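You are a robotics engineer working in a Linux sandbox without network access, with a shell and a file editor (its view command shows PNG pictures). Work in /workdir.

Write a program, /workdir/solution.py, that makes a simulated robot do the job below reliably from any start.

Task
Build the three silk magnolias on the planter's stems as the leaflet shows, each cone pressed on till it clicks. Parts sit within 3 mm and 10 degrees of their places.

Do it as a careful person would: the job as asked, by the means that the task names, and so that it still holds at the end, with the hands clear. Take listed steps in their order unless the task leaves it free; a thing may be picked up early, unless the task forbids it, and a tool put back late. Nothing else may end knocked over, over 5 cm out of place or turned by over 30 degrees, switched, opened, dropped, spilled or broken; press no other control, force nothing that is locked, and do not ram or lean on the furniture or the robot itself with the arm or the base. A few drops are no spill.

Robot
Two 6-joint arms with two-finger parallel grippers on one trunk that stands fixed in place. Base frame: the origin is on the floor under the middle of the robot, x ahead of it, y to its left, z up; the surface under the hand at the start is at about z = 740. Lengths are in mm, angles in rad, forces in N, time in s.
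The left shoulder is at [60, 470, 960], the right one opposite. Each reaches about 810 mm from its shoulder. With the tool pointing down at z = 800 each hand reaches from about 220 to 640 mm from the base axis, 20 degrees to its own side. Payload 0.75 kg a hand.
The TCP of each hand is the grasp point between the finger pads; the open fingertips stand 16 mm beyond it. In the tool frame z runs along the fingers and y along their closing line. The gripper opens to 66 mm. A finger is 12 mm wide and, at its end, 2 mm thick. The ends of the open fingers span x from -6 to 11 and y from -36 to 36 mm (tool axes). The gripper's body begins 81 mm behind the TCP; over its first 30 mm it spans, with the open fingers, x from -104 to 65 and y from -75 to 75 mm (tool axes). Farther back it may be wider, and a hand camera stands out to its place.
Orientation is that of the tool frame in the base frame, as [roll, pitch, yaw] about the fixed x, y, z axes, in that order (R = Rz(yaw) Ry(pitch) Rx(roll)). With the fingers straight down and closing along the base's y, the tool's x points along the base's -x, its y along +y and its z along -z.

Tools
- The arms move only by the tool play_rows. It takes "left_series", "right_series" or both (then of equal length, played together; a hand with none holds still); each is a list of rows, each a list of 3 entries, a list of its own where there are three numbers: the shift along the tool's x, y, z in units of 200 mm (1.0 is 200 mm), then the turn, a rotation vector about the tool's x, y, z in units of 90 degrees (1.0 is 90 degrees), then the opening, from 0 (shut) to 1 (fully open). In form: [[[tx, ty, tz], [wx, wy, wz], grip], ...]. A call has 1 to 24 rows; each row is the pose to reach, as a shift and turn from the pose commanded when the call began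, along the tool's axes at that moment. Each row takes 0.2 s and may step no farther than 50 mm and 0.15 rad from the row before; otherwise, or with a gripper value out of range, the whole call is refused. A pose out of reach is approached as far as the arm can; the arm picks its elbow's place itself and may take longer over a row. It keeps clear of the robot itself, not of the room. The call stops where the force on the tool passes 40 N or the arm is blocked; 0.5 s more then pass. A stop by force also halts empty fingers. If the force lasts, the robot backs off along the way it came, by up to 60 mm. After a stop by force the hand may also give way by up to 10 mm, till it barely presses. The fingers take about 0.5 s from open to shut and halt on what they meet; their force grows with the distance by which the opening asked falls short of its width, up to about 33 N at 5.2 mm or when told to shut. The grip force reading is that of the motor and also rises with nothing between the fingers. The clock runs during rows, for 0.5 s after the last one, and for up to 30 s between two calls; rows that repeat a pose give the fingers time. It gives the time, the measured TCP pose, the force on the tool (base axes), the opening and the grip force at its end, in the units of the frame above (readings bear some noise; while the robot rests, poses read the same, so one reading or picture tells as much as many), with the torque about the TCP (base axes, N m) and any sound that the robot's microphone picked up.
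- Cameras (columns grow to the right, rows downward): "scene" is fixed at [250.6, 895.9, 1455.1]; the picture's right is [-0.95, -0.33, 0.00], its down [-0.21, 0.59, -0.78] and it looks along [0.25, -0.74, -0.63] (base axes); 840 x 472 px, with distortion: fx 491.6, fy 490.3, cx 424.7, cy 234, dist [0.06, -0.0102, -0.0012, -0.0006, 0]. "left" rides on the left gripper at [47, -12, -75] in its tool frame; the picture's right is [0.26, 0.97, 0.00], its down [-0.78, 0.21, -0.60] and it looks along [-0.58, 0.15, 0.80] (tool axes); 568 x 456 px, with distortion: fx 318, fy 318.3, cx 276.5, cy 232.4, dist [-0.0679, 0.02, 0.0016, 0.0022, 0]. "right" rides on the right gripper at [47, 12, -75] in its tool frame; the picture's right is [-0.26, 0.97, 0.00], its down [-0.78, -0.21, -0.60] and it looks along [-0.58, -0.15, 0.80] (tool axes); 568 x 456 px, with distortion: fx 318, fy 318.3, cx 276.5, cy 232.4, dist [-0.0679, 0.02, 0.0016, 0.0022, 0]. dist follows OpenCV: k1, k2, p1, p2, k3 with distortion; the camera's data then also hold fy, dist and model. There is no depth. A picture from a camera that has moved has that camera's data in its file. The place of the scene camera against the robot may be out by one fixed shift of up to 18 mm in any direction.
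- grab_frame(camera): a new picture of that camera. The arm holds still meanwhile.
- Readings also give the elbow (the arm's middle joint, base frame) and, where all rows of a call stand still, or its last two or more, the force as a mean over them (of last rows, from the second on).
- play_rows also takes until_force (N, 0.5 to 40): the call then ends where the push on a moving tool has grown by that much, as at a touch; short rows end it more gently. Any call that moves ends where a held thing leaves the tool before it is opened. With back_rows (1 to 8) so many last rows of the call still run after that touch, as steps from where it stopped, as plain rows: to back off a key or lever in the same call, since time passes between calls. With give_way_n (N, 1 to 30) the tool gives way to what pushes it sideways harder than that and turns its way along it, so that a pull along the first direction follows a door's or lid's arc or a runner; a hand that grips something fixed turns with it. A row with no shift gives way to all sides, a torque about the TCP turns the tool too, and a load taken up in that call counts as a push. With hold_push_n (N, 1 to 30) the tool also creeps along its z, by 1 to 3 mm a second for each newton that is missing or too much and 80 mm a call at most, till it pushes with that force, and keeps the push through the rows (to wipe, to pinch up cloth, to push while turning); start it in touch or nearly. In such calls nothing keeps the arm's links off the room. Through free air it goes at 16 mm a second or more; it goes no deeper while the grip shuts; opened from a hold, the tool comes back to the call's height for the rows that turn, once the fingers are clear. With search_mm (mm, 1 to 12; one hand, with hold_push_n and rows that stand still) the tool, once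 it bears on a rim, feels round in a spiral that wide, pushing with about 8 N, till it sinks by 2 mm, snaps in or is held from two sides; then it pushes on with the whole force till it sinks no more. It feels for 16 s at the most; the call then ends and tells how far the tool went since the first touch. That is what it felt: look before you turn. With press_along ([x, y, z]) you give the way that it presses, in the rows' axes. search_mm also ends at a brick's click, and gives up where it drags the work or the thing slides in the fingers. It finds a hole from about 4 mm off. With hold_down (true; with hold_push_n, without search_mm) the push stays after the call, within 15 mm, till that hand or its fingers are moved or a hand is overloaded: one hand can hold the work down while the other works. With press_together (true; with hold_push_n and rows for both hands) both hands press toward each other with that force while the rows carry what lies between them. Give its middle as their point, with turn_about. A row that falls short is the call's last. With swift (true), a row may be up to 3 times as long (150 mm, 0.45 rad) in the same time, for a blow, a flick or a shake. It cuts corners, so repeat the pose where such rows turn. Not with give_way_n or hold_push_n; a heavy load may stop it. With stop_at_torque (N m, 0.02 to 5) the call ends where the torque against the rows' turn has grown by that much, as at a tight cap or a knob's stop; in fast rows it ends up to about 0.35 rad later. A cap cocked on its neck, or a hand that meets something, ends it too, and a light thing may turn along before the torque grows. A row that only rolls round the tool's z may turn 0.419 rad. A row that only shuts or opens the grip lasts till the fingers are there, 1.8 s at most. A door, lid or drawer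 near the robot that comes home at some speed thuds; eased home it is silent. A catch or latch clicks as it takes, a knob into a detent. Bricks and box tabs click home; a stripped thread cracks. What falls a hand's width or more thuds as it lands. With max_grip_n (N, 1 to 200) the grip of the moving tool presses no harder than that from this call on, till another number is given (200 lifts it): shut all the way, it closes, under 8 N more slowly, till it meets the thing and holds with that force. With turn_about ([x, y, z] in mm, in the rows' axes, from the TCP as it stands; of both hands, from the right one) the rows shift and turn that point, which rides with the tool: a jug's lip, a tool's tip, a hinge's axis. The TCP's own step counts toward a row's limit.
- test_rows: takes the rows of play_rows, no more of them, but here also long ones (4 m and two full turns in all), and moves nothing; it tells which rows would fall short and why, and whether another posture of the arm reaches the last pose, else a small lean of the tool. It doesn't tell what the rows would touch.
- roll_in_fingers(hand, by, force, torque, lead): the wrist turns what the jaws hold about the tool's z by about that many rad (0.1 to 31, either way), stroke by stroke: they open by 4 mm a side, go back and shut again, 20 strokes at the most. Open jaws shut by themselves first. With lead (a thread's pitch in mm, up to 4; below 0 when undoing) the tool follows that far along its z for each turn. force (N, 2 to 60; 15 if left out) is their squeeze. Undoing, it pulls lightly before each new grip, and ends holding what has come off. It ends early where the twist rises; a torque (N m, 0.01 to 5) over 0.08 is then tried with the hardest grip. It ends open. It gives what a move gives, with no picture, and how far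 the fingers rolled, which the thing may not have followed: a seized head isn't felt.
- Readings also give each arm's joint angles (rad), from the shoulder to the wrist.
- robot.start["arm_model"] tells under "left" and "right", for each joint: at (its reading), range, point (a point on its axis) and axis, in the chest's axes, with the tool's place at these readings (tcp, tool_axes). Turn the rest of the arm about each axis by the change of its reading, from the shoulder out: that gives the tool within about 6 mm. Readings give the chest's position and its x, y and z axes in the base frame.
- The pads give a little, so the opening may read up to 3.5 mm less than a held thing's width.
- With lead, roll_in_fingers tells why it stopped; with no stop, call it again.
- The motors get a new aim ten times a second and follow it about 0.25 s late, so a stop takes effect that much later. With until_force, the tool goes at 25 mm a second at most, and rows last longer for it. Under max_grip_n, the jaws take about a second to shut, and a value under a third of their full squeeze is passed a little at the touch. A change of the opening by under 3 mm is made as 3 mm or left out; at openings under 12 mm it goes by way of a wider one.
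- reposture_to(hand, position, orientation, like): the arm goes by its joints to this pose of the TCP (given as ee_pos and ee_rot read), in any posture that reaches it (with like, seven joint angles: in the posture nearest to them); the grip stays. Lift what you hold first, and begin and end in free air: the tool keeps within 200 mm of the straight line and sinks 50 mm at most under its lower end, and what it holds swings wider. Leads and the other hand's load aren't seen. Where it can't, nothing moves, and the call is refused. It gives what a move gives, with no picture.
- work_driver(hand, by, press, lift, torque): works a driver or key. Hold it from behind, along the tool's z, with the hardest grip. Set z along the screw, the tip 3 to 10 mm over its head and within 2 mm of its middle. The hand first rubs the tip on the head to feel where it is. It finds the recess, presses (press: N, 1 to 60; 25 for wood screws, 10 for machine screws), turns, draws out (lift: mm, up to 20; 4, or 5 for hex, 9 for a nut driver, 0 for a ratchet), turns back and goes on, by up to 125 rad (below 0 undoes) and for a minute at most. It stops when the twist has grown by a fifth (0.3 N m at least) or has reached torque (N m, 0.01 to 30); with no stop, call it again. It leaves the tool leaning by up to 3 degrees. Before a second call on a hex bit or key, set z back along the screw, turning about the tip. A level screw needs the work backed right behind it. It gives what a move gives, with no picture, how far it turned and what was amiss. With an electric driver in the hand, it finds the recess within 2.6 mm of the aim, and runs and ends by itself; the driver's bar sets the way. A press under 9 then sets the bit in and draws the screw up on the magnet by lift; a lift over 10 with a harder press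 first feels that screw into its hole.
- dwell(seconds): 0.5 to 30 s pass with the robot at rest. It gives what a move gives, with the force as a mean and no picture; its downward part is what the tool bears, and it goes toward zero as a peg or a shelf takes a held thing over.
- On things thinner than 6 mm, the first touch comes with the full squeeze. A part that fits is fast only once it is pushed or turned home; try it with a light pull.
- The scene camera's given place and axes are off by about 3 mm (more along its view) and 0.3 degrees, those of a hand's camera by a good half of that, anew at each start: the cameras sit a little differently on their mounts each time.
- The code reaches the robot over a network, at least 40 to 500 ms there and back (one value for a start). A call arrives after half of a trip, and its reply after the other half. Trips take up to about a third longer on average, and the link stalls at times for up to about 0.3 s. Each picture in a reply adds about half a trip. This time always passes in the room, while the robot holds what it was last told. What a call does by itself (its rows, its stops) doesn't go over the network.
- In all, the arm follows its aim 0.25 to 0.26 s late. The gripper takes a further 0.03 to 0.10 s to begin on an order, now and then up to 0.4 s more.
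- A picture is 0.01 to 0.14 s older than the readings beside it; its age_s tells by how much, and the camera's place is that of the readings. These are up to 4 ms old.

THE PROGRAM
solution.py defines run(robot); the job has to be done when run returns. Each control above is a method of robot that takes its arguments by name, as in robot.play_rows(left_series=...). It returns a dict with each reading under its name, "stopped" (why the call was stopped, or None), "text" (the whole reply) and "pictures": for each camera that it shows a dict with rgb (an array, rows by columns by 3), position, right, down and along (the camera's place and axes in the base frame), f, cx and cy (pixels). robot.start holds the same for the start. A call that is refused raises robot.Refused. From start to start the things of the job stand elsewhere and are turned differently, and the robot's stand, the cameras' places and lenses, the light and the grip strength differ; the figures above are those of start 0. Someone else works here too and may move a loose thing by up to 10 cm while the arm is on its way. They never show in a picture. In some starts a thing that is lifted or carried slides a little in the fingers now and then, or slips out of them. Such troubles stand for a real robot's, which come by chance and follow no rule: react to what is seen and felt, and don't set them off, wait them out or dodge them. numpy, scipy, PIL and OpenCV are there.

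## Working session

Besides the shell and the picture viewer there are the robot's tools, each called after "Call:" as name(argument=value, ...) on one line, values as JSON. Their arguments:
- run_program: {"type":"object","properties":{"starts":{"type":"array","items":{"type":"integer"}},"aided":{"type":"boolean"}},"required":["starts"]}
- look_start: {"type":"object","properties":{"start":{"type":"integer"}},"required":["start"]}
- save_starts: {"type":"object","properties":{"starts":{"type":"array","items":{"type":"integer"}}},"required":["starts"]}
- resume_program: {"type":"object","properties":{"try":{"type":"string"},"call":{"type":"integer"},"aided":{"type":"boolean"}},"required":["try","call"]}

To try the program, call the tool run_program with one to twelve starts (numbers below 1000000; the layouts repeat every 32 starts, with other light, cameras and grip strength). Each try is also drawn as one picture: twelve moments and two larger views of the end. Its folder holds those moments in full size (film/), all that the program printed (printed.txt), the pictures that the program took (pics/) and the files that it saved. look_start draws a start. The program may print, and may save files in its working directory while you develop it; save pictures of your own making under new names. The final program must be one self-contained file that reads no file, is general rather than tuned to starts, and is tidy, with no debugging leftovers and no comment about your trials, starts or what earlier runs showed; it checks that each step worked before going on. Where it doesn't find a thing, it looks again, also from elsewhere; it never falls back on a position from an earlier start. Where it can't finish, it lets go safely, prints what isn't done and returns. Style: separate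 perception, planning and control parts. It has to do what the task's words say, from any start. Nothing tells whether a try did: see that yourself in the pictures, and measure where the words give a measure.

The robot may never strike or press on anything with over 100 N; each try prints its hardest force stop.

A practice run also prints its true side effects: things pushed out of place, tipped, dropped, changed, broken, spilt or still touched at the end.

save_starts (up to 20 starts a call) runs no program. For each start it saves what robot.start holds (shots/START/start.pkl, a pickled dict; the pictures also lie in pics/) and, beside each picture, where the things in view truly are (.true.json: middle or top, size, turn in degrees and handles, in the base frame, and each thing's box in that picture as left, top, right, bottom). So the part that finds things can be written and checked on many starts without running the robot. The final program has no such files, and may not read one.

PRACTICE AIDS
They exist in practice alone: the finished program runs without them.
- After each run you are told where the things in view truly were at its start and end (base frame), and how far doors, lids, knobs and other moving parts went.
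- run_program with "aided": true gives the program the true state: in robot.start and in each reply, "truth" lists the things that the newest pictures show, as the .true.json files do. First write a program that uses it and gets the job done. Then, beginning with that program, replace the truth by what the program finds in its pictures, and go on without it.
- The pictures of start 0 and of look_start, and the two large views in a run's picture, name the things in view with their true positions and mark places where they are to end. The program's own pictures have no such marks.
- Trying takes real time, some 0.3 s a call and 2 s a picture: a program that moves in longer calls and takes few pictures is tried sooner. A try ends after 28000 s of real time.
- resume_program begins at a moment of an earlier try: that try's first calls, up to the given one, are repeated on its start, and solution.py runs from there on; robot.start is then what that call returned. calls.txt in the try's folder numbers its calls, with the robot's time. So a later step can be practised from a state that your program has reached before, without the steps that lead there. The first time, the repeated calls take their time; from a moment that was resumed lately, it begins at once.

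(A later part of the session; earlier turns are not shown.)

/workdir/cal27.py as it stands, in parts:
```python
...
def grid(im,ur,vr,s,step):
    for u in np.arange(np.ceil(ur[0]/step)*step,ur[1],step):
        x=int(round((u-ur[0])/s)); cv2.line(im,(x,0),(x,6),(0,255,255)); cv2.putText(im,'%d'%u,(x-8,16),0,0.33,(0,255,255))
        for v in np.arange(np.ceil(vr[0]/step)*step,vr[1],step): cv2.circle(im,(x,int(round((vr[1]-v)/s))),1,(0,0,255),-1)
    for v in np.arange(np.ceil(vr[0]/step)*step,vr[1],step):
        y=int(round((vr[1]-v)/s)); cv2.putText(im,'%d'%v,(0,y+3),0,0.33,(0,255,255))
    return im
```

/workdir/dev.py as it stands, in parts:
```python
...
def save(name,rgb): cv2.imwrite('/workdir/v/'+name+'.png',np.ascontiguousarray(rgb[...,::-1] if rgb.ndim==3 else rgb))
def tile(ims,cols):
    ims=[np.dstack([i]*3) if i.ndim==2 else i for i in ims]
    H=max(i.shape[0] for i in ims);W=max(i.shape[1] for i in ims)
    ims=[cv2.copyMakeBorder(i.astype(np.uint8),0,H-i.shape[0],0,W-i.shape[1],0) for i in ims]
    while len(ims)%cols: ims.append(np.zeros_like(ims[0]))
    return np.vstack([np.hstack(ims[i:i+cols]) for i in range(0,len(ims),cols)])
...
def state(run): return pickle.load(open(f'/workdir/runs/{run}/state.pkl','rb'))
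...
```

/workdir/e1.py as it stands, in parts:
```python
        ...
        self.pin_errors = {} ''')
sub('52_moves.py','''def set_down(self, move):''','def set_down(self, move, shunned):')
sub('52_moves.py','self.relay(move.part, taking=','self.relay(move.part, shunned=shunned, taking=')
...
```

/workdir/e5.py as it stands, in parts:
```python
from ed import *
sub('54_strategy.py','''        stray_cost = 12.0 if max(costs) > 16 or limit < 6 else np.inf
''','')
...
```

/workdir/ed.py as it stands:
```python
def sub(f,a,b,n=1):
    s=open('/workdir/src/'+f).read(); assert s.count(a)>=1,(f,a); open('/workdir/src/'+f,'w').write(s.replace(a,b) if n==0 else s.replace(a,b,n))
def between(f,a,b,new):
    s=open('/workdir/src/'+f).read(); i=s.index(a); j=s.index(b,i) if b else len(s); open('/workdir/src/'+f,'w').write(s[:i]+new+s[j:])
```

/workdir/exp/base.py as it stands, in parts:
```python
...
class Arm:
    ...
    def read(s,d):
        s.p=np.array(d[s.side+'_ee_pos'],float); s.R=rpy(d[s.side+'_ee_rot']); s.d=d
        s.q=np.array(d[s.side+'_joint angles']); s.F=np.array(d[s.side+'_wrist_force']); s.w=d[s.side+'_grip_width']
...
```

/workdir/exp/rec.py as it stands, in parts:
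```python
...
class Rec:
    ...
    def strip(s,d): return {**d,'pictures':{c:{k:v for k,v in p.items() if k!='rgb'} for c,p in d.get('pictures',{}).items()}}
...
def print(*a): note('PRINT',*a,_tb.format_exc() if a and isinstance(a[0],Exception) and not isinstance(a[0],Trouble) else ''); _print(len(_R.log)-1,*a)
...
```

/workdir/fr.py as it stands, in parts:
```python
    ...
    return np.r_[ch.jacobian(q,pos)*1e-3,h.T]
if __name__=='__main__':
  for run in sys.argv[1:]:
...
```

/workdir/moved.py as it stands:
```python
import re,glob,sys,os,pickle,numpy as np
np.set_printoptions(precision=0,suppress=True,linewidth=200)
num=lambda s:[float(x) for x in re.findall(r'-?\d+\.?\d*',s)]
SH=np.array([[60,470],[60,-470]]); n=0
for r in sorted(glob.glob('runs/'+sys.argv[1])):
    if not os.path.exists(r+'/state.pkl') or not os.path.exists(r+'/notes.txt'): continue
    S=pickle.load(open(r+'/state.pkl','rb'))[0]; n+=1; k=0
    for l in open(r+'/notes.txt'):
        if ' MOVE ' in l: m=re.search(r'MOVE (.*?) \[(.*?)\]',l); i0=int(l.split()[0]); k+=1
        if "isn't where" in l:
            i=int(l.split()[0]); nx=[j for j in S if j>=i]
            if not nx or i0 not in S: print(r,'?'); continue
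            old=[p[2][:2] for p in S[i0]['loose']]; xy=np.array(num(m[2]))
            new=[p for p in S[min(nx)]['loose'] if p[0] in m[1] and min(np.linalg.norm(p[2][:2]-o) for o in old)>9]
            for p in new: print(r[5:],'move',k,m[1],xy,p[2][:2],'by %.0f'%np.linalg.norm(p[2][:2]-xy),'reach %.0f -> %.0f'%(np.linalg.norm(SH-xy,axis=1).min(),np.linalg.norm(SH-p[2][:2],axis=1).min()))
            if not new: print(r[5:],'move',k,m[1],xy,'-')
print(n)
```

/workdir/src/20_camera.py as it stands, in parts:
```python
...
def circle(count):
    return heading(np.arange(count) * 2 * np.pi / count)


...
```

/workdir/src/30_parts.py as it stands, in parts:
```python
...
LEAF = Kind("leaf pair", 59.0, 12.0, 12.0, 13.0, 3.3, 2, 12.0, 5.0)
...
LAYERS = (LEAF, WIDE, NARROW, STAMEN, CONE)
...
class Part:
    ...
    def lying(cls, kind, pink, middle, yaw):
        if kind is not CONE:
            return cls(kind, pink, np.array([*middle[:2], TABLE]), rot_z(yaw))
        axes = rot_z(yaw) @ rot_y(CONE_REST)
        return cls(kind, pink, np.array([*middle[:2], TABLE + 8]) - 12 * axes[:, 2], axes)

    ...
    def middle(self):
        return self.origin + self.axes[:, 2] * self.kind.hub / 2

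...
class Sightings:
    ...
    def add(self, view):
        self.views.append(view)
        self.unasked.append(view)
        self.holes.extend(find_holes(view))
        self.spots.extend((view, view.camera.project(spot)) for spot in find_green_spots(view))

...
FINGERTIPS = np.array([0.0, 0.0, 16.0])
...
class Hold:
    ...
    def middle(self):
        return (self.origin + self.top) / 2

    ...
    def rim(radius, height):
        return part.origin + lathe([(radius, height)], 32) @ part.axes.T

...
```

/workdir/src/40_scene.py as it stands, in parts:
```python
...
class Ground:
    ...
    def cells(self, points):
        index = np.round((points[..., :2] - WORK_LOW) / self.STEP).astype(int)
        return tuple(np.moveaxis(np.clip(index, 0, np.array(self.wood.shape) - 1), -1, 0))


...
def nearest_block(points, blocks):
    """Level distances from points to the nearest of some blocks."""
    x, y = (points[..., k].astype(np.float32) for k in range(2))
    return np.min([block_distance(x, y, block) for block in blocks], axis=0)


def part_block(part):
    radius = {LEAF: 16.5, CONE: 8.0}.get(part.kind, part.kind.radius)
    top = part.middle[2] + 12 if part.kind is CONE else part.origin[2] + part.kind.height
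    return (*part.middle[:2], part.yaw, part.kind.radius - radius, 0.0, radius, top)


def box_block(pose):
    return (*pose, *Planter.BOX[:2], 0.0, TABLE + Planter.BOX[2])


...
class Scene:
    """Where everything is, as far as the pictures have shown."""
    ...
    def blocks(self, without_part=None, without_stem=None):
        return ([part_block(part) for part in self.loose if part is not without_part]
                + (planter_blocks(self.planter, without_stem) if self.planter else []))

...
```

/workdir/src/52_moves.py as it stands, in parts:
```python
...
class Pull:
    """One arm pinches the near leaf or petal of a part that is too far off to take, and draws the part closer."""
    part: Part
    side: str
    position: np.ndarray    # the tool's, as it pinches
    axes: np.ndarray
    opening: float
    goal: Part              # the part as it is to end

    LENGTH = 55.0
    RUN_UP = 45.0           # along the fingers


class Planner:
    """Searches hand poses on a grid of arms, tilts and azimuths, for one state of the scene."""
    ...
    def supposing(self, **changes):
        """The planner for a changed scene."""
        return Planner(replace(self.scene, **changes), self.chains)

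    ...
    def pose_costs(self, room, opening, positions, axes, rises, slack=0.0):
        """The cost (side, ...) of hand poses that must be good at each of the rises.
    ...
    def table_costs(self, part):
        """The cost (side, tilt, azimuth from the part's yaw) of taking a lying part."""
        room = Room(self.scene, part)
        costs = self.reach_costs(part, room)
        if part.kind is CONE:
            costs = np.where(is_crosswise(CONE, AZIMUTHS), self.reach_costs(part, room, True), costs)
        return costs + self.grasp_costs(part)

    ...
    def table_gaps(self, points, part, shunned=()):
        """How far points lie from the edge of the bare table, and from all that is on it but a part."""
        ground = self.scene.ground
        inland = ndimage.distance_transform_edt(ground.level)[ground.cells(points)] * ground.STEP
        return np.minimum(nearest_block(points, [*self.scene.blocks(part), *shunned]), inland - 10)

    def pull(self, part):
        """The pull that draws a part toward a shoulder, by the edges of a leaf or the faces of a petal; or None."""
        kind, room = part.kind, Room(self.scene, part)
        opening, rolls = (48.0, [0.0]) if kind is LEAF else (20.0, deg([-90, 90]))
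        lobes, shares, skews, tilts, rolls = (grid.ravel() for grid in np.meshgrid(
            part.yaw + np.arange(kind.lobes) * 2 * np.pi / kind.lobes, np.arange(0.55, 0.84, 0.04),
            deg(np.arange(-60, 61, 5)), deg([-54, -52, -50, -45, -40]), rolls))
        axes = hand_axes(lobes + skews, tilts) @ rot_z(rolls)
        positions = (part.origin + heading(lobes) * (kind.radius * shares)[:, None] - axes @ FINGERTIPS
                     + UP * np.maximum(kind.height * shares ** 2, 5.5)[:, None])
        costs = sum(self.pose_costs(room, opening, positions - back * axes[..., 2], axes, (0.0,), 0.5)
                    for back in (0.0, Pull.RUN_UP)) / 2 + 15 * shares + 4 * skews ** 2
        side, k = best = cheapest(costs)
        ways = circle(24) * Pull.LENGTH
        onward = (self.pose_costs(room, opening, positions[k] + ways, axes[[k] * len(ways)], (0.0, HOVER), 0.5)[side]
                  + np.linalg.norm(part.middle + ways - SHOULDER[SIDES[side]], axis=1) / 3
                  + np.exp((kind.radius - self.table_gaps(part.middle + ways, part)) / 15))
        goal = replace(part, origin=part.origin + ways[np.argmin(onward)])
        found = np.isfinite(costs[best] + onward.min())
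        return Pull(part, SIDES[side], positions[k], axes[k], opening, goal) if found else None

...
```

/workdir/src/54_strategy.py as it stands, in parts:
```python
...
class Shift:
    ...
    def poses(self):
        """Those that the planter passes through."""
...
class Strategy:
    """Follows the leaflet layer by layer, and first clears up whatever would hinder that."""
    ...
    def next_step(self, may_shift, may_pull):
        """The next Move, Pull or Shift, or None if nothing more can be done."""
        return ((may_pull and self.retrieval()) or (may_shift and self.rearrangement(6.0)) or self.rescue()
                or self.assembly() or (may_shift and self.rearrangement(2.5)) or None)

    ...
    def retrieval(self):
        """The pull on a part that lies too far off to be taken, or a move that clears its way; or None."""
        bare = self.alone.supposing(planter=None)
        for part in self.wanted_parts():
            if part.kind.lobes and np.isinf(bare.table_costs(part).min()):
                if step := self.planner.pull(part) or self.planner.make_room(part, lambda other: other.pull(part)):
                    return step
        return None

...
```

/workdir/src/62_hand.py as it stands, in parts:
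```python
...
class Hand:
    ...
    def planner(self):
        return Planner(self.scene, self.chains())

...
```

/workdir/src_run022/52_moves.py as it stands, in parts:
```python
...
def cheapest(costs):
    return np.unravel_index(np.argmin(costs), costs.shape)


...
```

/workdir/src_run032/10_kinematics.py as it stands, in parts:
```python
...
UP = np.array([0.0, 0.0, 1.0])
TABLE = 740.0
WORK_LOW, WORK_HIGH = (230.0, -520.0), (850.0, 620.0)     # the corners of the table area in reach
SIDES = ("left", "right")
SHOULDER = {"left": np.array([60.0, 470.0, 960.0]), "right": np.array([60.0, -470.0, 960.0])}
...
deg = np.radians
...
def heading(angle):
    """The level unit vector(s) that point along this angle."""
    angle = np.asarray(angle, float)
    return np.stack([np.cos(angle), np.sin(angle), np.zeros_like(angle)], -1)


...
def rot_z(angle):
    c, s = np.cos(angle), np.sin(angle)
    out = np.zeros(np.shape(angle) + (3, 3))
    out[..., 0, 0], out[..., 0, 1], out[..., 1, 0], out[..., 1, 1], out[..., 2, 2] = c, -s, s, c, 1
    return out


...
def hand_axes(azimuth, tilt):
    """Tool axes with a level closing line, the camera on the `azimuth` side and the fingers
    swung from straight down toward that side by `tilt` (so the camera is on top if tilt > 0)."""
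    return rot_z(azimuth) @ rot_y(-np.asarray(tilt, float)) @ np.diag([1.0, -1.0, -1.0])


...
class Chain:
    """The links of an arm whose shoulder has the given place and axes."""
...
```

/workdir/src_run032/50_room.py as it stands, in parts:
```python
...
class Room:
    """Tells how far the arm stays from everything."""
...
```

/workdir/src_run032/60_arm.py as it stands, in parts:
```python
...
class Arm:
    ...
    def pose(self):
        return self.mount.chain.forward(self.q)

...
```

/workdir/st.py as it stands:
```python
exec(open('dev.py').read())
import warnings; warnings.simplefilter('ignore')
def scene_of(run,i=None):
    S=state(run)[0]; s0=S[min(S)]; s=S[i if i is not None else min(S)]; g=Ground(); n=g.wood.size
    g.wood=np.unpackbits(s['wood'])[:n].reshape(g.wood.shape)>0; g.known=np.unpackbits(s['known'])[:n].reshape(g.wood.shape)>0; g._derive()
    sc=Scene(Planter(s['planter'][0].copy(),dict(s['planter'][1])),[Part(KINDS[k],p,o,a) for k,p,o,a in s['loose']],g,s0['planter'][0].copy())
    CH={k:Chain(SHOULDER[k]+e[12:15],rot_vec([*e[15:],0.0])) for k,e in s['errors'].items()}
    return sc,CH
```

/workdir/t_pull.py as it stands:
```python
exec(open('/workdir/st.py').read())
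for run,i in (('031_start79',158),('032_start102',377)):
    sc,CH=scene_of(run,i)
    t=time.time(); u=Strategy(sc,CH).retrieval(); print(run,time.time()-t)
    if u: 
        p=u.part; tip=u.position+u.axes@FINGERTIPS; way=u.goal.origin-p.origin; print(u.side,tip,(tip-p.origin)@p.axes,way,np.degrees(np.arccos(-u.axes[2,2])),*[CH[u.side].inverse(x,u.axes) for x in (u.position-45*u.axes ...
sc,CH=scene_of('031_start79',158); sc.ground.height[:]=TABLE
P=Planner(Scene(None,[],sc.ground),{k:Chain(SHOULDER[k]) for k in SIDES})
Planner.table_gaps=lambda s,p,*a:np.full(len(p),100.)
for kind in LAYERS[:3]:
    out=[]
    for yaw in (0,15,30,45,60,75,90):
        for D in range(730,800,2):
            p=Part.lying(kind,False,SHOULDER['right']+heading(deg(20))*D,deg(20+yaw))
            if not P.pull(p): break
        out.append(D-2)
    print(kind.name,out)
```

```bash
cd /workdir && cat runs/037*/notes.txt runs/038*/notes.txt | cut -c1-160
```

```text
2 0 PULL leaf pair [ 729.58 -135.48] 11 right tip [-32.45  -0.     5.5 ] way [-47.63 -27.5    0.  ]
6 290    tip [ 699.  -140.6  748.4] [-18.8, -9.1, 4.9] q [1.18 0.75]
8 292    tip [ 698.4 -141.6  746.6] [-14.5, -6.9, 4.5] q [1.18 0.75]
10 293   grip 31.7 [ 694.7 -142.7  751.3]
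10 293    tip [ 698.3 -141.3  746.7] [-5.5, -2.3, 3.8] q [1.18 0.75]
12 297    tip [ 649.2 -168.8  746.5] [15.2, 7.6, -6.9] q [0.95 1.23]
14 298    tip [ 650.2 -170.2  747.3] [12.2, 7.0, -6.7] q [0.95 1.23]
16 301    tip [ 623.2 -180.9  781.3] [6.7, 4.9, -6.8] q [0.8  1.42]
18 303    tip [ 621.2 -181.7  798.9] [11.5, 6.6, -6.8] q [0.76 1.42]
21 308 look right [ 546. -170. 1142.] missing [('leaf pair', False, 1)]
24 317 look right [ 620. -306. 1076.] missing [('leaf pair', False, 1)]
24 317 MOVE leaf pair [ 681. -164.] right [ 0. 35.] -> [440. -55.] 7.8
27 327   refind (array([-0.1, -0.3]), '0') TRUE d[-0. -1.  0.] yaw0 tilt0
31 333   grip 13.0 [ 681.8 -164.   751.4]
33 335   hold (array([-0.1,  0.3, -0.3]), '-0.1') w 13.0 TRUE d[ 0. -0. -1.] yaw0 tilt1
36 344   lower [ 0.1  1.8 -0.3]
40 353 MOVE leaf pair [440. -53.] left [290.  25.] -> 0 0.7
43 359   refind (array([-0.6, -0.1]), '0') TRUE d[ 1. -1.  0.] yaw-0 tilt0
48 366   grip 12.2 [440.3 -52.7 752.1]
50 368   hold (array([ 0. ,  0.8, -0.9]), '-0.1') w 12.2 TRUE d[ 1.  0. -0.] yaw-0 tilt1
53 380   hold (array([ 0., -0.,  0.]), '0.0') w 12.2 TRUE d[ 2. -0. -0.] yaw0 tilt0
55 382   pin [-0.2  0.2]
57 385   sink [-0.7  0.2 -8.8] elbow 1.27
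57 385   entered [-0.7  0.2 -8.8] pinerr [-0.57 -0.54  0.  ]
58 388   lower [ 0.4 -0.5  0. ]
62 392   turn 1 0 TRUE d[ 2. -1.  0.] yaw-0 tilt0
63 396 PRINT Not done: stem 1 still lacks: wide petal ring, narrow petal ring, stamen ring, cone 
63 396 PRINT Not done: stem 3 still lacks: wide petal ring, narrow petal ring, stamen ring, cone 
63 396 PRINT Not done: stem 2 still lacks: pink wide petal ring, pink narrow petal ring, stamen ring, cone 
63 396 END
2 0 PULL pink narrow petal ring [ 811.19 -291.38] -16 right tip [-34.03  -0.    22.04] way [-55.   0.   0.]
6 701    tip [ 778.1 -281.1  761.9] [-15.9, -8.1, 6.9] q [1.21 0.76]
7 701    tip [ 778.1 -281.1  761.9] [-15.9, -8.1, 6.9] q [1.21 0.76]
9 702   grip 2.2 [ 773.5 -281.5  765.7]
9 702    tip [ 778.2 -281.1  762. ] [0.1, -0.2, 2.3] q [1.21 0.76]
11 706    tip [ 723.8 -281.5  763.6] [12.4, 3.2, -11.7] q [1.  1.2]
13 707    tip [ 723.6 -281.   764.1] [9.5, 3.5, -9.0] q [1.  1.2]
15 710    tip [ 689.  -284.9  792. ] [11.3, 3.6, -8.4] q [0.84 1.43]
17 712    tip [ 686.6 -284.1  813. ] [7.9, 4.4, -8.4] q [0.79 1.44]
20 716 look right [ 603. -300. 1082.] missing [('narrow petal ring', True, 1)]
23 724 look right [ 644. -449. 1082.] missing [('narrow petal ring', True, 1)]
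23 724 MOVE pink narrow petal ring [ 764. -289.] right [205. -50.] -> [320. 140.] 18.7
25 738   refind (array([0.3, 0.2]), '-1') TRUE d[-1. -1. 10.] yaw1 tilt0
30 744   grip 12.9 [ 765.2 -288.9  760.5]
32 746   hold (array([-2.6,  0. , -1.1]), '-1.0') w 12.9 TRUE d[-4. -1. 10.] yaw-3 tilt8
37 762   lower [1.4 2.8 2.2]
41 771 MOVE pink narrow petal ring [321. 143.] left [355.  25.] -> 0 0.6
44 775   refind (array([ 0.6, -0.5]), '-10') TRUE d[ 1.  2. 10.] yaw-0 tilt0
47 780   grip 12.6 [322.3 139.1 752.6]
49 782   hold (array([-1.6,  0.3, -1.2]), '-0.7') w 12.6 TRUE d[ 0.  2. 10.] yaw-1 tilt1
52 790   hold (array([ 0., -0., -0.]), '0.0') w 12.6 TRUE d[-1. -0.  9.] yaw-1 tilt1
56 794   pin [-0.   0.2]
58 796   sink [-0.2  0.6 -6.4] elbow 1.25
58 796   entered [-0.2  0.6 -6.4] pinerr [-0.41  0.09  0.  ]
59 798   lower [1.3 0.4 0.3]
63 802   turn 1 -1 TRUE d[-1.  0. 10.] yaw-2 tilt0
64 806 PRINT Not done: stem 1 still lacks: stamen ring, cone 
64 806 PRINT Not done: stem 3 still lacks: stamen ring, cone 
64 806 PRINT Not done: stem 2 still lacks: stamen ring, cone 
64 806 END
```

```bash
cd /workdir && export OMP_NUM_THREADS=1 OPENBLAS_NUM_THREADS=1 && python3 - <<'E'
exec(open('/workdir/st.py').read())
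sc,CH=scene_of('031_start79',158); sc.ground.height[:]=TABLE
P=Planner(Scene(None,[],sc.ground),{k:Chain(SHOULDER[k]) for k in SIDES})
for kind in LAYERS[:3]:
    print(kind.name,[(D,round(float(P.table_costs(Part.lying(kind,False,SHOULDER['right']+heading(deg(20))*D,0.3)).min()),1)) for D in range(690,736,5)])
E
awk '$1>=545 && $1<=600' runs/024_start77/notes.txt | cut -c1-170; grep -c "slipped" runs/0[23]*/notes.txt | grep -v ":0"
```

```text
leaf pair [(690, 1.4), (695, 1.7), (700, 1.9), (705, 2.1), (710, 2.5), (715, 2.9), (720, 3.3), (725, 3.8), (730, 5.7), (735, inf)]
wide petal ring [(690, 1.4), (695, 1.6), (700, 1.9), (705, 2.1), (710, 2.4), (715, 2.9), (720, 3.3), (725, 3.8), (730, 5.5), (735, inf)]
narrow petal ring [(690, 1.4), (695, 1.6), (700, 1.9), (705, 2.5), (710, 8.4), (715, 8.8), (720, 9.2), (725, 9.7), (730, 11.3), (735, inf)]
545 884   push -16.0 [477.1 252.3 915. ] [2.8, 0.0, 16.0]
546 886 EVENT None snap
546 886   push -20.0 [477.3 252.2 914.2] [2.7, 0.7, 18.5]
547 887   push 0.0 [477.  252.2 914.5] [1.2, -0.9, 2.3]
550 890 MOVE cone [546. 350.] left [ 0. 20.] -> [560. 440.] 11.5
552 895   refind (array([ 0.2, -1. ]), '-2') 
557 901   grip 13.7 [546.2 348.2 750.7]
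561 911   lower [ 0.9 -0.7 -0.5]
564 914 MOVE cone [561. 439.] left [  0. -40.] -> 0 2.7
566 920   pinS [ 0.2 -0.3]
569 926   refind (array([0.7, 2.1]), '-1') 
573 932   grip 13.7 [561.4 441.8 750.6]
575 934   hold (array([-0.4, -0. , -0.2]), '4.4') w 13.7 
578 942   hold (array([-3.2, -0.1, -1.8]), '8.9') w 11.8 
578 942 PRINT the cone has shifted in the fingers 
579 946 EVENT stopped in row 9 (left hand): the held thing left the tool; the commanded pose is now the measured one None
579 946 PRINT the left arm was stopped: stopped in row 9 (left hand): the held thing left the tool; the commanded pose is now the measured one 
585 957 look left [ 633.  304. 1075.] missing [('cone', False, 1)]
587 963 look left [ 290.  171. 1058.] missing [('cone', False, 1)]
589 969 look left [ 548.  331. 1079.] missing [('cone', False, 1)]
591 974 look left [ 231.  275. 1057.] missing [('cone', False, 1)]
593 980 look left [ 564.  575. 1080.] missing [('cone', False, 1)]
595 986 look left [ 154.   47. 1078.] missing [('cone', False, 1)]
597 993 look left [ 656.  446. 1080.] missing [('cone', False, 1)]
600 1002 look left [ 178.  -41. 1078.] missing [('cone', False, 1)]
```

```bash
cd /workdir && for f in runs/02[3-9]*/printed.txt runs/03[0-2]*/printed.txt; do sed 's/^[0-9]* //' $f; done | sed 's/pink //' | sort | uniq -c | sort -rn; ls -d runs/02[3-9]* runs/03[0-2]* | wc -l
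```

```text
     16 the cone or its neighbours lie otherwise than planned
     15 the cone has shifted in the fingers
      8 the leaf pair isn't where it was
      6 the narrow petal ring isn't where it was
      5 the narrow petal ring sits too far askew in the fingers
      4 the wide petal ring isn't where it was
      4 the fingers missed the leaf pair
      2 the planter is not to be seen
      2 Not done: stem 2 still lacks: leaf pair, wide petal ring, pink narrow petal ring, stamen ring, cone
      1 the wide petal ring sits too far askew in the fingers
      1 the stamen ring isn't where it was
      1 the right arm was stopped: stopped in row 13 (right hand): the force on the tool passed its limit at 40 N (the readings are from after the stop); the commanded pose is now the measured one
      1 the left arm was stopped: stopped in row 9 (left hand): the held thing left the tool; the commanded pose is now the measured one
      1 the left arm fell short of a pose
      1 the leaf pair sits too far askew in the fingers
      1 the fingers missed the stamen ring
      1 the cone won't go onto the pin
      1 the cone sits too far askew in the fingers
      1 the cone isn't where it was
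      1 The leaf pair stays turned by -38 degrees.
      1 Not done: stem 3 still lacks: wide petal ring, narrow petal ring, stamen ring, cone
      1 Not done: stem 2 still lacks: narrow petal ring, stamen ring, cone
      1 Not done: stem 2 still lacks: cone
      1 Not done: stem 1 still lacks: wide petal ring, narrow petal ring, stamen ring, cone
48
```

```bash
cd /workdir && for f in runs/02[3-9]*/notes.txt runs/03[0-2]*/notes.txt; do grep -B3 -A1 "cone has shifted" $f | grep -E "hold|grip|EVENT|lower|sink" | cut -c1-90 | tr '\n' '|' | sed "s#^#$(dirname $f | cut -c6-) #; s/  */ /g; s/(array//g"; grep -q "cone has shifted" $f && echo; done; sed -n '/^def fit_cone_hold/,/^RIMS/p' src/30_parts.py | head -40
```

```text
024_start77 573 932 grip 13.7 [561.4 441.8 750.6]|575 934 hold ([-0.4, -0. , -0.2]), '4.4') w 13.7 |578 942 hold ([-3.2, -0.1, -1.8]), '8.9') w 11.8 |579 946 EVENT stopped in row 9 (left hand): the held thing left the tool; the commanded po|
024_start79 465 794 grip 13.7 [407.6 255.2 751.5]|467 796 hold ([-4. , 0.1, -2.1]), '3.2') w 13.7 |472 808 lower [ 0.5 -0.4 1.4]|
025_start82 425 754 grip 14.5 [412.2 63. 751.2]|427 756 hold ([-0.6, 0.1, -0.3]), '2.2') w 14.5 |429 762 hold ([-2.3, -0. , -1.2]), '0.8') w 13.6 |433 772 lower [ 0.5 -0.1 1.6]|
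025_start83 533 1006 grip 13.8 [586.2 364.2 752.7]|535 1008 hold ([-2.2, 0.1, -1.2]), '-1.8') w 13.8 |539 1016 lower [4. 1.5 2.5]|555 1044 grip 13.8 [565.8 349.4 752.9]|557 1047 hold ([-8.6, 0. , -4.8]), '-6.5') w 13.8 |561 1054 lower [1.1 0.6 2.4]|583 1097 grip 14.0 [574.2 335.8 752.9]|585 1099 hold ([-5.2, -0. , -2.9]), '4.1') w 13.8 |589 1106 lower [3.5 1.1 2.9]|658 1229 grip 13.3 [458.4 400.2 753.1]|660 1231 hold ([-9.6, 0.1, -5.3]), '7.9') w 13.3 |664 1238 lower [1.4 1.8 2.6]|680 1265 grip 13.6 [463.1 415.1 753. ]|682 1267 hold ([-2.5, 0.1, -1.4]), '1.1') w 13.6 |686 1274 lower [3.6 0.5 2.1]|
025_start89 460 764 hold ([-1.9, 0. , -1.1]), '2.5') w 13.9 |462 768 sink [-0.5 -0.4 -6.3] elbow 1.16|463 768 hold ([-2.1, 0. , -1.2]), '2.5') w 13.9 |469 785 lower [-0.7 1.1 1.7]|566 952 grip 13.9 [ 473.5 -240.4 752.5]|568 954 hold ([-2.8, 0. , -1.6]), '4.2') w 13.9 |572 961 lower [ 0.1 -0.2 1.9]|
025_start91 380 649 grip 13.3 [436.8 444.9 751.9]|382 651 hold ([-3.5, 0.1, -2. ]), '2.9') w 13.3 |386 658 lower [0.9 0.5 1.8]|
031_start83 495 923 grip 14.5 [548.7 361.1 752.8]|498 926 hold ([-2.3, 0.1, -1.3]), '0.2') w 14.5 |502 936 lower [ 3. -0.1 2. ]|
032_start101 587 1060 grip 13.0 [ 500. -111.4 750.7]|589 1062 hold ([-3.9, 0.2, -2.1]), '2.9') w 13.0 |592 1072 lower [ 0.5 -0.3 0. ]|
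032_start93 451 770 grip 13.0 [379.8 159.2 750.1]|453 772 hold ([-4.2, -0. , -2.2]), '1.9') w 13.0 |456 779 lower [1.1 0.3 0.1]|506 874 grip 12.3 [ 353.6 -111.4 750.5]|508 876 hold ([-6.5, 0. , -3.6]), '7.5') w 12.3 |511 882 lower [1.3 1. 0.9]|
def fit_cone_hold(view, hold):
    """How a cone that was taken with this hold sits in the fingers now, going by the green between them."""
    eye, middle = view.mount.place, hold.middle
    away = unit((PAD - eye) * [1, 0, 1])
    ways = np.array([np.cross([0, 1, 0], away), [0, 1, 0]])
    plane = level_grid((-22, -13), (22.1, 13.1), 0.5, 0.0).reshape(-1, 3)[:, :2]
    tints = view.tints(view.hand[0] + (PAD + plane @ ways) @ view.hand[1].T)
    green = np.nan_to_num(np.tanh(2.4 - np.array([1.1, 15, 3.1]) @ tints))
    votes = np.where(abs(plane[:, 1]) < 5.5, green, np.maximum(green, -0.15))   # the pads may hide its sides
    normals = circle(24)[:, :2].T
    extents = plane @ normals

    def moved(values):
        up, aside, pitch, yaw = values * [4.0, 0.3, 0.11, 0.03]
        swing = rot_vec([0, pitch, yaw])
        return Hold(hold.part, middle + [up, aside] @ ways + swing @ (hold.origin - middle), swing @ hold.axes)

    def misfit(values):
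        guess = moved(values)
        rays = guess.origin + CONE_BODY @ guess.axes.T - eye
        outline = (eye + rays * ((PAD - eye) @ away / (rays @ away))[:, None] - PAD) @ ways.T
        cover = np.clip(0.5 + ((outline @ normals).max(0) - extents).min(1) / 0.8, 0, 1)
        return 3.0 * (values ** 2).sum() - cover @ votes / 4

    first = min(np.outer(np.arange(-2, 2.1, 0.5), [1, 0, 0, 0]), key=misfit)
    options = {"initial_simplex": first + 0.4 * np.eye(5, 4, -1), "xatol": 0.02, "fatol": 0.05}
    return moved(minimize(misfit, first, method="Nelder-Mead", options=options).x)


# =============================================================================
# Perception: a part on its pin
# =============================================================================

# The rims of the lobes, which alternate round a part: (degrees, radius, height) from the tip down one side.
RIMS = {
```

```bash
cd /workdir && export OMP_NUM_THREADS=1 OPENBLAS_NUM_THREADS=1 && python3 - <<'E'
exec(open('ed.py').read())
sub('52_moves.py','''    LENGTH = 55.0
    RUN_UP''','''    LENGTHS = (40.0, 55.0, 70.0)
    RUN_UP''')
sub('52_moves.py','''        ways = circle(24) * Pull.LENGTH
''','''        ways = np.concatenate([circle(24) * length for length in Pull.LENGTHS])
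''')
sub('54_strategy.py','''            if part.kind.lobes and np.isinf(bare.table_costs(part).min()):''','''            if part.kind.lobes and bare.table_costs(part).min() > 12:''')
E
python3 t_pull.py; python3 lint.py; sed -n '/^class Pull/,/^class Planner/p; /    def table_gaps/,/    def free_spots/p' src/52_moves.py
```

```text
031_start79 0.12677979469299316
right [ 697.72 -141.67  745.5 ] [-32.45  -0.     5.5 ] [-60.62 -35.     0.  ] 40.00000000000001 [ 0.51  0.98  1.05 -0.21  0.43  0.3 ] [ 0.5   1.18  0.76 -0.17  0.51  0.25] [ 0.5   0.91  1.32 -0.37  0.23  0.46] [ 0.5   0.76  1.5  -0.43  0.21  0.53]
032_start102 0.04680466651916504
right [ 778.48 -282.    762.04] [-34.03  -0.    22.04] [-70.   0.   0.] 52.0 [ 0.33  1.    1.1  -0.91  0.25 -0.51] [ 0.31  1.21  0.76 -0.6   0.34 -0.85] [ 0.35  0.96  1.3  -1.56  0.22  0.17] [ 0.38  0.81  1.51 -1.79  0.24  0.42]
leaf pair [788, 786, 780, 772, 762, 742, 728]
wide petal ring [790, 788, 782, 788, 790, 788, 782]
narrow petal ring [782, 780, 776, 780, 782, 780, 776]
never loaded: ['__init__', '__str__', '_']
undefined: set()
blank runs: [] single before banner []
class Pull:
    """One arm pinches the near leaf or petal of a part that is too far off to take, and draws the part closer."""
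    part: Part
    side: str
    position: np.ndarray    # the tool's, as it pinches
    axes: np.ndarray
    opening: float
    goal: Part              # the part as it is to end

    LENGTHS = (40.0, 55.0, 70.0)
    RUN_UP = 45.0           # along the fingers


class Planner:
    def table_gaps(self, points, part, shunned=()):
        """How far points lie from the edge of the bare table, and from all that is on it but a part."""
        ground = self.scene.ground
        inland = ndimage.distance_transform_edt(ground.level)[ground.cells(points)] * ground.STEP
        return np.minimum(nearest_block(points, [*self.scene.blocks(part), *shunned]), inland - 10)

    def pull(self, part):
        """The pull that draws a part toward a shoulder, by the edges of a leaf or the faces of a petal; or None."""
        kind, room = part.kind, Room(self.scene, part)
        opening, rolls = (48.0, [0.0]) if kind is LEAF else (20.0, deg([-90, 90]))
        lobes, shares, skews, tilts, rolls = (grid.ravel() for grid in np.meshgrid(
            part.yaw + np.arange(kind.lobes) * 2 * np.pi / kind.lobes, np.arange(0.55, 0.84, 0.04),
            deg(np.arange(-60, 61, 5)), deg([-54, -52, -50, -45, -40]), rolls))
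        axes = hand_axes(lobes + skews, tilts) @ rot_z(rolls)
        positions = (part.origin + heading(lobes) * (kind.radius * shares)[:, None] - axes @ FINGERTIPS
                     + UP * np.maximum(kind.height * shares ** 2, 5.5)[:, None])
        costs = sum(self.pose_costs(room, opening, positions - back * axes[..., 2], axes, (0.0,), 0.5)
                    for back in (0.0, Pull.RUN_UP)) / 2 + 15 * shares + 4 * skews ** 2
        side, k = best = cheapest(costs)
        ways = np.concatenate([circle(24) * length for length in Pull.LENGTHS])
        onward = (self.pose_costs(room, opening, positions[k] + ways, axes[[k] * len(ways)], (0.0, HOVER), 0.5)[side]
                  + np.linalg.norm(part.middle + ways - SHOULDER[SIDES[side]], axis=1) / 3
                  + np.exp((kind.radius - self.table_gaps(part.middle + ways, part)) / 15))
        goal = replace(part, origin=part.origin + ways[np.argmin(onward)])
        found = np.isfinite(costs[best] + onward.min())
        return Pull(part, SIDES[side], positions[k], axes[k], opening, goal) if found else None

    def free_spots(self, part, shunned):
```

```bash
cd /workdir && export OMP_NUM_THREADS=1 OPENBLAS_NUM_THREADS=1 && python3 - <<'E'
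exec(open('ed.py').read())
between('52_moves.py','    def pull(self, part):','    def free_spots','''    def pull(self, part):
        """The pull that draws a part toward a shoulder, by the edges of a leaf or the faces of a petal; or None."""
        kind, room = part.kind, Room(self.scene, part)
        opening, rolls = (48.0, [0.0]) if kind is LEAF else (20.0, deg([-90, 90]))

        def pinch_costs(positions, axes):
            return np.mean([self.pose_costs(room, opening, positions - back * axes[..., 2], axes, (0.0,), 0.5)
                            for back in (0.0, Pull.RUN_UP)], axis=0)

        lobes, shares, skews, tilts, rolls = (grid.ravel() for grid in np.meshgrid(
            part.yaw + np.arange(kind.lobes) * 2 * np.pi / kind.lobes, np.arange(0.55, 0.84, 0.04),
            deg(np.arange(-60, 61, 5)), deg([-54, -52, -50, -45, -40]), rolls))
        axes = hand_axes(lobes + skews, tilts) @ rot_z(rolls)
        positions = (part.origin + heading(lobes) * (kind.radius * shares)[:, None] - axes @ FINGERTIPS
                     + UP * np.maximum(kind.height * shares ** 2, 5.5)[:, None])
        costs = pinch_costs(positions, axes) + 15 * shares + 4 * skews ** 2
        side, k = best = cheapest(costs)
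        ways = np.concatenate([circle(24) * length for length in Pull.LENGTHS])
        onward = (pinch_costs(positions[k] + ways, axes[[k] * len(ways)])[side]
                  + np.linalg.norm(part.middle + ways - SHOULDER[SIDES[side]], axis=1) / 3
                  + np.exp((kind.radius - self.table_gaps(part.middle + ways, part)) / 15))
        if np.isinf(costs[best] + onward.min()):
            return None
        goal = replace(part, origin=part.origin + ways[np.argmin(onward)])
        return Pull(part, SIDES[side], positions[k], axes[k], opening, goal)

''')
E
python3 t_pull.py; cat plan_all.py off.py; python3 moved.py '0[1-3]*' | cut -c1-130
```

```text
031_start79 0.20651531219482422
right [ 697.72 -141.67  745.5 ] [-32.45  -0.     5.5 ] [-60.62 -35.     0.  ] 40.00000000000001 [ 0.51  0.98  1.05 -0.21  0.43  0.3 ] [ 0.5   1.18  0.76 -0.17  0.51  0.25] [ 0.5   0.91  1.32 -0.37  0.23  0.46] [ 0.5   0.76  1.5  -0.43  0.21  0.53]
032_start102 0.0798797607421875
right [ 778.48 -282.    762.04] [-34.03  -0.    22.04] [-70.   0.   0.] 52.0 [ 0.33  1.    1.1  -0.91  0.25 -0.51] [ 0.31  1.21  0.76 -0.6   0.34 -0.85] [ 0.35  0.96  1.3  -1.56  0.22  0.17] [ 0.38  0.81  1.51 -1.79  0.24  0.42]
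leaf pair [788, 786, 780, 772, 762, 742, 728]
wide petal ring [790, 788, 782, 788, 790, 788, 782]
narrow petal ring [782, 780, 776, 780, 782, 780, 776]
exec(open('off.py').read())
SC=scenes()
def routeok(S,m):
    p=m.part; ch=CH[m.side]; pos,ax=grasp_pose(p,m.azimuth,m.tilt); h=Hold.of(p,pos,ax); a=ch.inverse(pos+HOVER*UP,ax)
    pos2,ax2=h.hand_pose(m.goal.origin,m.goal.axes); lift=HOVER if m.stem is None else S.planter.tip(m.stem)[2]-m.goal.origin[2]+PIN_HOVER
    b=ch.inverse(pos2+lift*UP,ax2); assert joint_margin(b)>0
    return find_route(ch,Room(S,p),a,b,p.kind.width,h.balls()) is not None and find_route(ch,Room(S),lookout(m.side,*REST),a,30) is not None
for s in map(int,sys.argv[1:]):
    S=SC[s]; P0=S.home=S.planter.pose.copy(); o=[]; t=time.time(); n=0
    for k in range(50):
        m=Strategy(S,CH).next_step(n<7,False)
        if m is None: break
        if isinstance(m,Shift):
            d=m.poses[-1]-S.planter.pose; q=CH[m.side].inverse(m.grip_point-m.axes@PAD,m.axes); o.append('SHIFT[%s%d %.0f,%.0f,%.0f e%.2f sw%.0f]'%(m.side[0],m.stem,d[0],d[1],np.degrees(d[2]),q[2],np.degrees(np.linalg.norm(log_rot(CH[m.side].forward(q+m.stroke)[1]@m.axes.T))))); S.planter.pose=m.poses[-1]; n+=1; continue
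        tag=m.part.kind.name[0]+m.side[0].upper()+('' if routeok(S,m) else 'NOROUTE'); S.loose.remove(m.part)
        if m.stem is None: m.goal.relays=m.part.relays+1; S.loose.append(m.goal); tag+='>'
        else: S.planter.layers[m.stem]+=1; tag+='%.0f'%m.cost
        o.append(tag)
    print(s,'OK' if not S.loose else 'LEFT '+str([str(p) for p in S.loose]),len(o),'moved %.0f %.0f'%(np.linalg.norm((S.planter.pose-P0)[:2]),np.degrees(S.planter.pose-P0)[2]),' '.join(o),'%.0fs'%(time.time()-t),flush=True)
exec(open('dev.py').read())
import warnings; warnings.simplefilter('ignore')
KN={'leaf pair':LEAF,'wide petal ring':WIDE,'narrow petal ring':NARROW,'stamen ring':STAMEN,'flower cone':CONE}
CH={s:Chain(SHOULDER[s]) for s in SIDES}
def scenes():
    SC=pickle.load(open('/workdir/scenes.pkl','rb')); K={k.name:k for k in LAYERS}; out=[]
    for S in SC:
        g=Ground(); g.wood,g.known=S.ground.wood,S.ground.known; g._derive()
        out.append(Scene(Planter(S.planter.pose),[Part(K[p.kind.name],p.pink,p.origin,p.axes) for p in S.loose],g))
    return out
015_start21 move 24 cone [ 484. -156.] [ 475. -152.] by 10 reach 528 -> 523
015_start21 move 30 cone [ 381. -203.] [ 382. -203.] by 1 reach 418 -> 418
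015_start21 move 35 cone [ 531. -147.] -
015_start25 move 8 narrow petal ring [ 368. -208.] [ 422. -227.] by 57 reach 404 -> 436
015_start7 move 20 cone [ 466. -161.] -
017_start1 move 4 wide petal ring [334. 317.] [392. 315.] by 58 reach 314 -> 367
017_start1 move 23 cone [ 425. -249.] -
017_start11 move 10 wide petal ring [350.  66.] -
017_start13 move 2 cone [661. 195.] -
017_start13 move 7 leaf pair [ 534. -104.] [ 630. -118.] by 97 reach 599 -> 670
017_start26 move 5 leaf pair [ 489. -123.] [ 413. -143.] by 78 reach 552 -> 482
017_start6 move 24 cone [501. 380.] -
019_start11 move 11 narrow petal ring [369. -49.] [346.  27.] by 79 reach 522 -> 527
019_start14 move 7 leaf pair [498. 307.] [499. 296.] by 11 reach 467 -> 472
019_start21 move 5 leaf pair [644.  43.] [558.  71.] by 90 reach 723 -> 638
019_start23 move 2 leaf pair [ 732. -332.] [ 792. -378.] by 76 reach 686 -> 738
019_start3 move 5 pink wide petal ring [416. 164.] [365. 170.] by 52 reach 469 -> 427
020_start21 move 2 cone [405.  -2.] [363.  74.] by 87 reach 581 -> 498
021_start26 move 7 leaf pair [335.  82.] [393.  30.] by 78 reach 476 -> 552
021_start3 move 2 leaf pair [572. 156.] [667. 176.] by 97 reach 601 -> 674
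021_start3 move 24 cone [ 454. -198.] [ 414. -142.] by 69 reach 479 -> 483
021_start5 move 3 leaf pair [ 595. -229.] [ 625. -178.] by 59 reach 587 -> 636
022_start43 move 6 leaf pair [521. 234.] [454. 258.] by 71 reach 518 -> 447
022_start45 move 2 stamen ring [421. 211.] [388. 150.] by 69 reach 444 -> 458
022_start58 move 16 stamen ring [ 282. -118.] [324. -22.] by 105 reach 416 -> 520
022_start60 move 15 stamen ring [312.  41.] [387. -22.] by 98 reach 498 -> 554
023_start67 move 5 wide petal ring [458. 296.] [373. 331.] by 92 reach 434 -> 342
023_start68 move 12 pink narrow petal ring [410. -25.] [374. -63.] by 53 reach 566 -> 514
023_start70 move 5 leaf pair [629. 256.] [655. 315.] by 64 reach 608 -> 615
024_start73 move 10 narrow petal ring [ 342. -233.] [ 410. -278.] by 82 reach 368 -> 399
024_start76 move 12 narrow petal ring [394. -40.] [346.  -6.] by 58 reach 544 -> 545
024_start79 move 7 wide petal ring [338. 536.] [393. 523.] by 57 reach 286 -> 337
024_start80 move 4 leaf pair [623. -74.] [539. -54.] by 86 reach 688 -> 634
025_start82 move 2 leaf pair [590. 260.] [559. 325.] by 72 reach 570 -> 519
025_start83 move 10 narrow petal ring [ 351. -192.] [ 358. -135.] by 58 reach 402 -> 449
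025_start83 move 14 pink narrow petal ring [ 706. -158.] -
025_start85 move 3 leaf pair [604. 300.] [588. 228.] by 74 reach 570 -> 580
025_start89 move 4 cone [258.  44.] [264. -29.] by 73 reach 470 -> 486
025_start92 move 6 leaf pair [538. 306.] [588. 271.] by 61 reach 505 -> 564
031_start79 move 6 leaf pair [ 634. -140.] [ 730. -135.] by 96 reach 662 -> 748
031_start90 move 5 leaf pair [336.  83.] [405.  50.] by 76 reach 475 -> 543
032_start100 move 13 stamen ring [443. 149.] [424. 201.] by 55 reach 500 -> 453
032_start102 move 14 pink narrow petal ring [ 726. -260.] [ 811. -291.] by 91 reach 698 -> 772
032_start93 move 5 pink wide petal ring [368. 159.] [302. 150.] by 66 reach 438 -> 401
032_start94 move 7 wide petal ring [426.  21.] [378.  46.] by 54 reach 579 -> 530
032_start95 move 4 leaf pair [ 641. -212.] [ 601. -156.] by 68 reach 636 -> 625
035_start79 move 1 leaf pair [ 718. -147.] -
runs/035_start79 ?
102
```

```bash
cd /workdir && export OMP_NUM_THREADS=1 OPENBLAS_NUM_THREADS=1 && cat > mc.py <<'E'
# usage: mc.py SEED SECONDS : offline disturbance Monte Carlo on recorded states
exec(open('/workdir/st.py').read())
import re
def cases():
    out=[]; seen=set()
    for r in sorted(glob.glob('runs/032*')+glob.glob('runs/02[345]*'),reverse=True):
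        run=r[5:]; lay=int(run.split('start')[1])%32
        if lay in seen or 'Not done' in open(r+'/printed.txt').read(): continue
        seen.add(lay); S=state(run)[0]; first=[p[2][:2] for p in S[min(S)]['loose']]
        for l in open(r+'/notes.txt'):
            m=re.search(r'^(\d+) \d+ MOVE (.*?) \[(.*?)\]',l)
            if m and int(m[1]) in S:
                xy=np.array(m[3].split(),float)
                if min(np.linalg.norm(f-xy) for f in first)<16: out.append((run,int(m[1]),xy))
    return out
def play(sc,CH,part,most=14):
    o=[]; n=pulls=0; tag='ok'
    for k in range(most):
        m=Strategy(sc,CH).next_step(n<7,pulls<6)
        if m is None: return 'DEAD',o
        if isinstance(m,Shift): sc.planter.pose=m.poses[-1]; n+=1; o.append('S'); continue
        if isinstance(m,Pull): m.part.origin=m.goal.origin; pulls+=1; o.append('P'); continue
        sc.loose.remove(m.part); o.append(m.part.kind.name[0]+('>' if m.stem is None else '')+'%.0f'%m.cost)
        if m.stem is None: m.goal.relays=m.part.relays+1; sc.loose.append(m.goal)
        else:
            if sc.planter.layers[m.stem]>min(sc.planter.layers.values()): return 'ORDER',o
            sc.planter.layers[m.stem]+=1
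        if m.part is part: return 'ok',o
    return 'ok',o
def disturb(sc,CH,part,rng):
    for t in range(30):
        new=replace(part,origin=part.origin+heading(rng.uniform(0,7))*rng.uniform(50,100))
        b=part_block(new); rim=new.middle+(circle(24)*[b[5],b[5],0]+np.sign(circle(24)[:,:1])*[b[3],0,0])@rot_z(new.yaw).T
        others=[part_block(p) for p in sc.loose if p is not part]+[box_block(sc.planter.pose)]
        if nearest_block(rim,others).min()>5 and sc.ground.level[sc.ground.cells(rim)].all() and rim[:,0].min()>235: return new.origin
if __name__=='__main__':
    C=cases(); rng=np.random.default_rng(int(sys.argv[1])); t0=time.time()
    while time.time()-t0<float(sys.argv[2]):
        run,i,xy=C[rng.integers(len(C))]; sc,CH=scene_of(run,i); part=min(sc.loose,key=lambda p:np.linalg.norm(p.middle[:2]-xy))
        o=disturb(sc,CH,part,rng)
        if o is None: continue
        part.origin=o; t=time.time(); D=min(np.linalg.norm((part.middle-SHOULDER[k])[:2]) for k in SIDES); loc=(part.middle-sc.planter.foot)@sc.planter.axes; lay=list(sc.planter.layers.values()); P0=sc.planter.pose.copy()
        r,steps=play(sc,CH,part,8)
        print(r,run,i,part.kind.name.split()[0],np.round(xy),np.round(o[:2],1),'D%.0f'%D,'loc',np.round(loc[:2]),lay,' '.join(steps),'pl%.0f'%np.linalg.norm((sc.planter.pose-sc.home)[:2]),'%.0fs'%(time.time()-t),flush=True)
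E
(python3 mc.py 1 520 > mc1.txt 2>&1 &) ; python3 mc.py 2 520 > mc2.txt 2>&1; sleep 20; cat mc1.txt mc2.txt | cut -d' ' -f1 | sort | uniq -c; grep -hv "^ok" mc1.txt mc2.txt | cut -c1-170; grep -h "^ok" mc1.txt mc2.txt | grep -c " S "; grep -h "^ok" mc1.txt mc2.txt | grep -c " P "
```

```text
      2 DEAD
      4 ORDER
    312 ok
DEAD 024_start70 544 cone [386. -19.] [411.4  26.7] D554 loc [-38.  58.] [5, 4, 4] c>7 c3 pl76 4s
DEAD 032_start98 540 cone [362.  14.] [420.8  36.6] D575 loc [26. 61.] [5, 5, 4]  pl55 1s
ORDER 032_start101 449 stamen [471. -20.] [557.3 -26.1] D667 loc [  48. -119.] [4, 4, 3] c>7 c3 pl40 3s
ORDER 025_start81 365 narrow [ 337. -100.] [408.9 -52.2] D544 loc [-136.  110.] [3, 3, 2] s1 pl0 2s
ORDER 032_start101 449 stamen [471. -20.] [387.5 -12.8] D562 loc [-114.  -66.] [4, 4, 3] c>7 c3 pl40 2s
ORDER 024_start76 42 leaf [ 736. -246.] [ 801.6 -241.5] D776 loc [-214. -187.] [0, 0, 0] l1 l1 w1 pl0 18s
5
3
```

```bash
cd /workdir && export OMP_NUM_THREADS=1 OPENBLAS_NUM_THREADS=1 && cat > mcv.py <<'E'
import sys; A=sys.argv[1:]; __name__='x'
exec(open('/workdir/mc.py').read())
def drawscene(sc,part):
    g=sc.ground; im=np.dstack([np.clip((g.height-TABLE)*2,0,255)]*2+[g.level*90]).astype(np.uint8); im=np.ascontiguousarray(cv2.resize(im[::-1,::-1],None,fx=2.5,fy=2.5,interpolation=cv2.INTER_NEAREST))
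    px=lambda p:np.c_[(WORK_HIGH[1]-p[...,1])/2,(WORK_HIGH[0]-p[...,0])/2].astype(np.int32)
    for b in sc.blocks():
        c=circle(40); P=np.r_[b[:2],0]+(c*b[5]+np.sign(c)*[b[3],b[4],0])@rot_z(b[2]).T
        cv2.polylines(im,[px(P)],True,(255,60,60) if np.allclose(b[:2],part.middle[:2]) else (0,255,0) if b[6]<790 else (200,200,255))
    return im
ims=[]
for l in [l for f in A for l in open(f) if not l.startswith('ok')][:12]:
    m=re.match(r'\w+ (\S+) (\d+) \w+ \[(.*?)\] \[(.*?)\]',l); sc,CH=scene_of(m[1],int(m[2])); xy=np.array(m[3].split(),float)
    part=min(sc.loose,key=lambda p:np.linalg.norm(p.middle[:2]-xy)); part.origin=np.r_[np.array(m[4].split(),float),part.origin[2]]
    S=Strategy(sc,CH); print(l[:60].strip(),'| costs: all %.1f alone %.1f bare %.1f'%(S.planner.table_costs(part).min(),S.alone.table_costs(part).min(),S.alone.supposing(planter=None).table_costs(part).min()))
    ims.append(drawscene(sc,part))
save('a',tile(ims,2))
E
python3 mcv.py mc1.txt mc2.txt; (nohup python3 mc.py 3 1500 > mc3.txt 2>&1 &)
```

```text
DEAD 024_start70 544 cone [386. -19.] [411.4  26.7] D554 loc | costs: all inf alone inf bare 0.2
DEAD 032_start98 540 cone [362.  14.] [420.8  36.6] D575 loc | costs: all inf alone inf bare 0.2
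ORDER 032_start101 449 stamen [471. -20.] [557.3 -26.1] D667 | costs: all inf alone 0.9 bare 0.9
ORDER 025_start81 365 narrow [ 337. -100.] [408.9 -52.2] D54 | costs: all inf alone 0.6 bare 0.1
ORDER 032_start101 449 stamen [471. -20.] [387.5 -12.8] D562 | costs: all inf alone inf bare 0.2
ORDER 024_start76 42 leaf [ 736. -246.] [ 801.6 -241.5] D776 | costs: all inf alone inf bare inf
```

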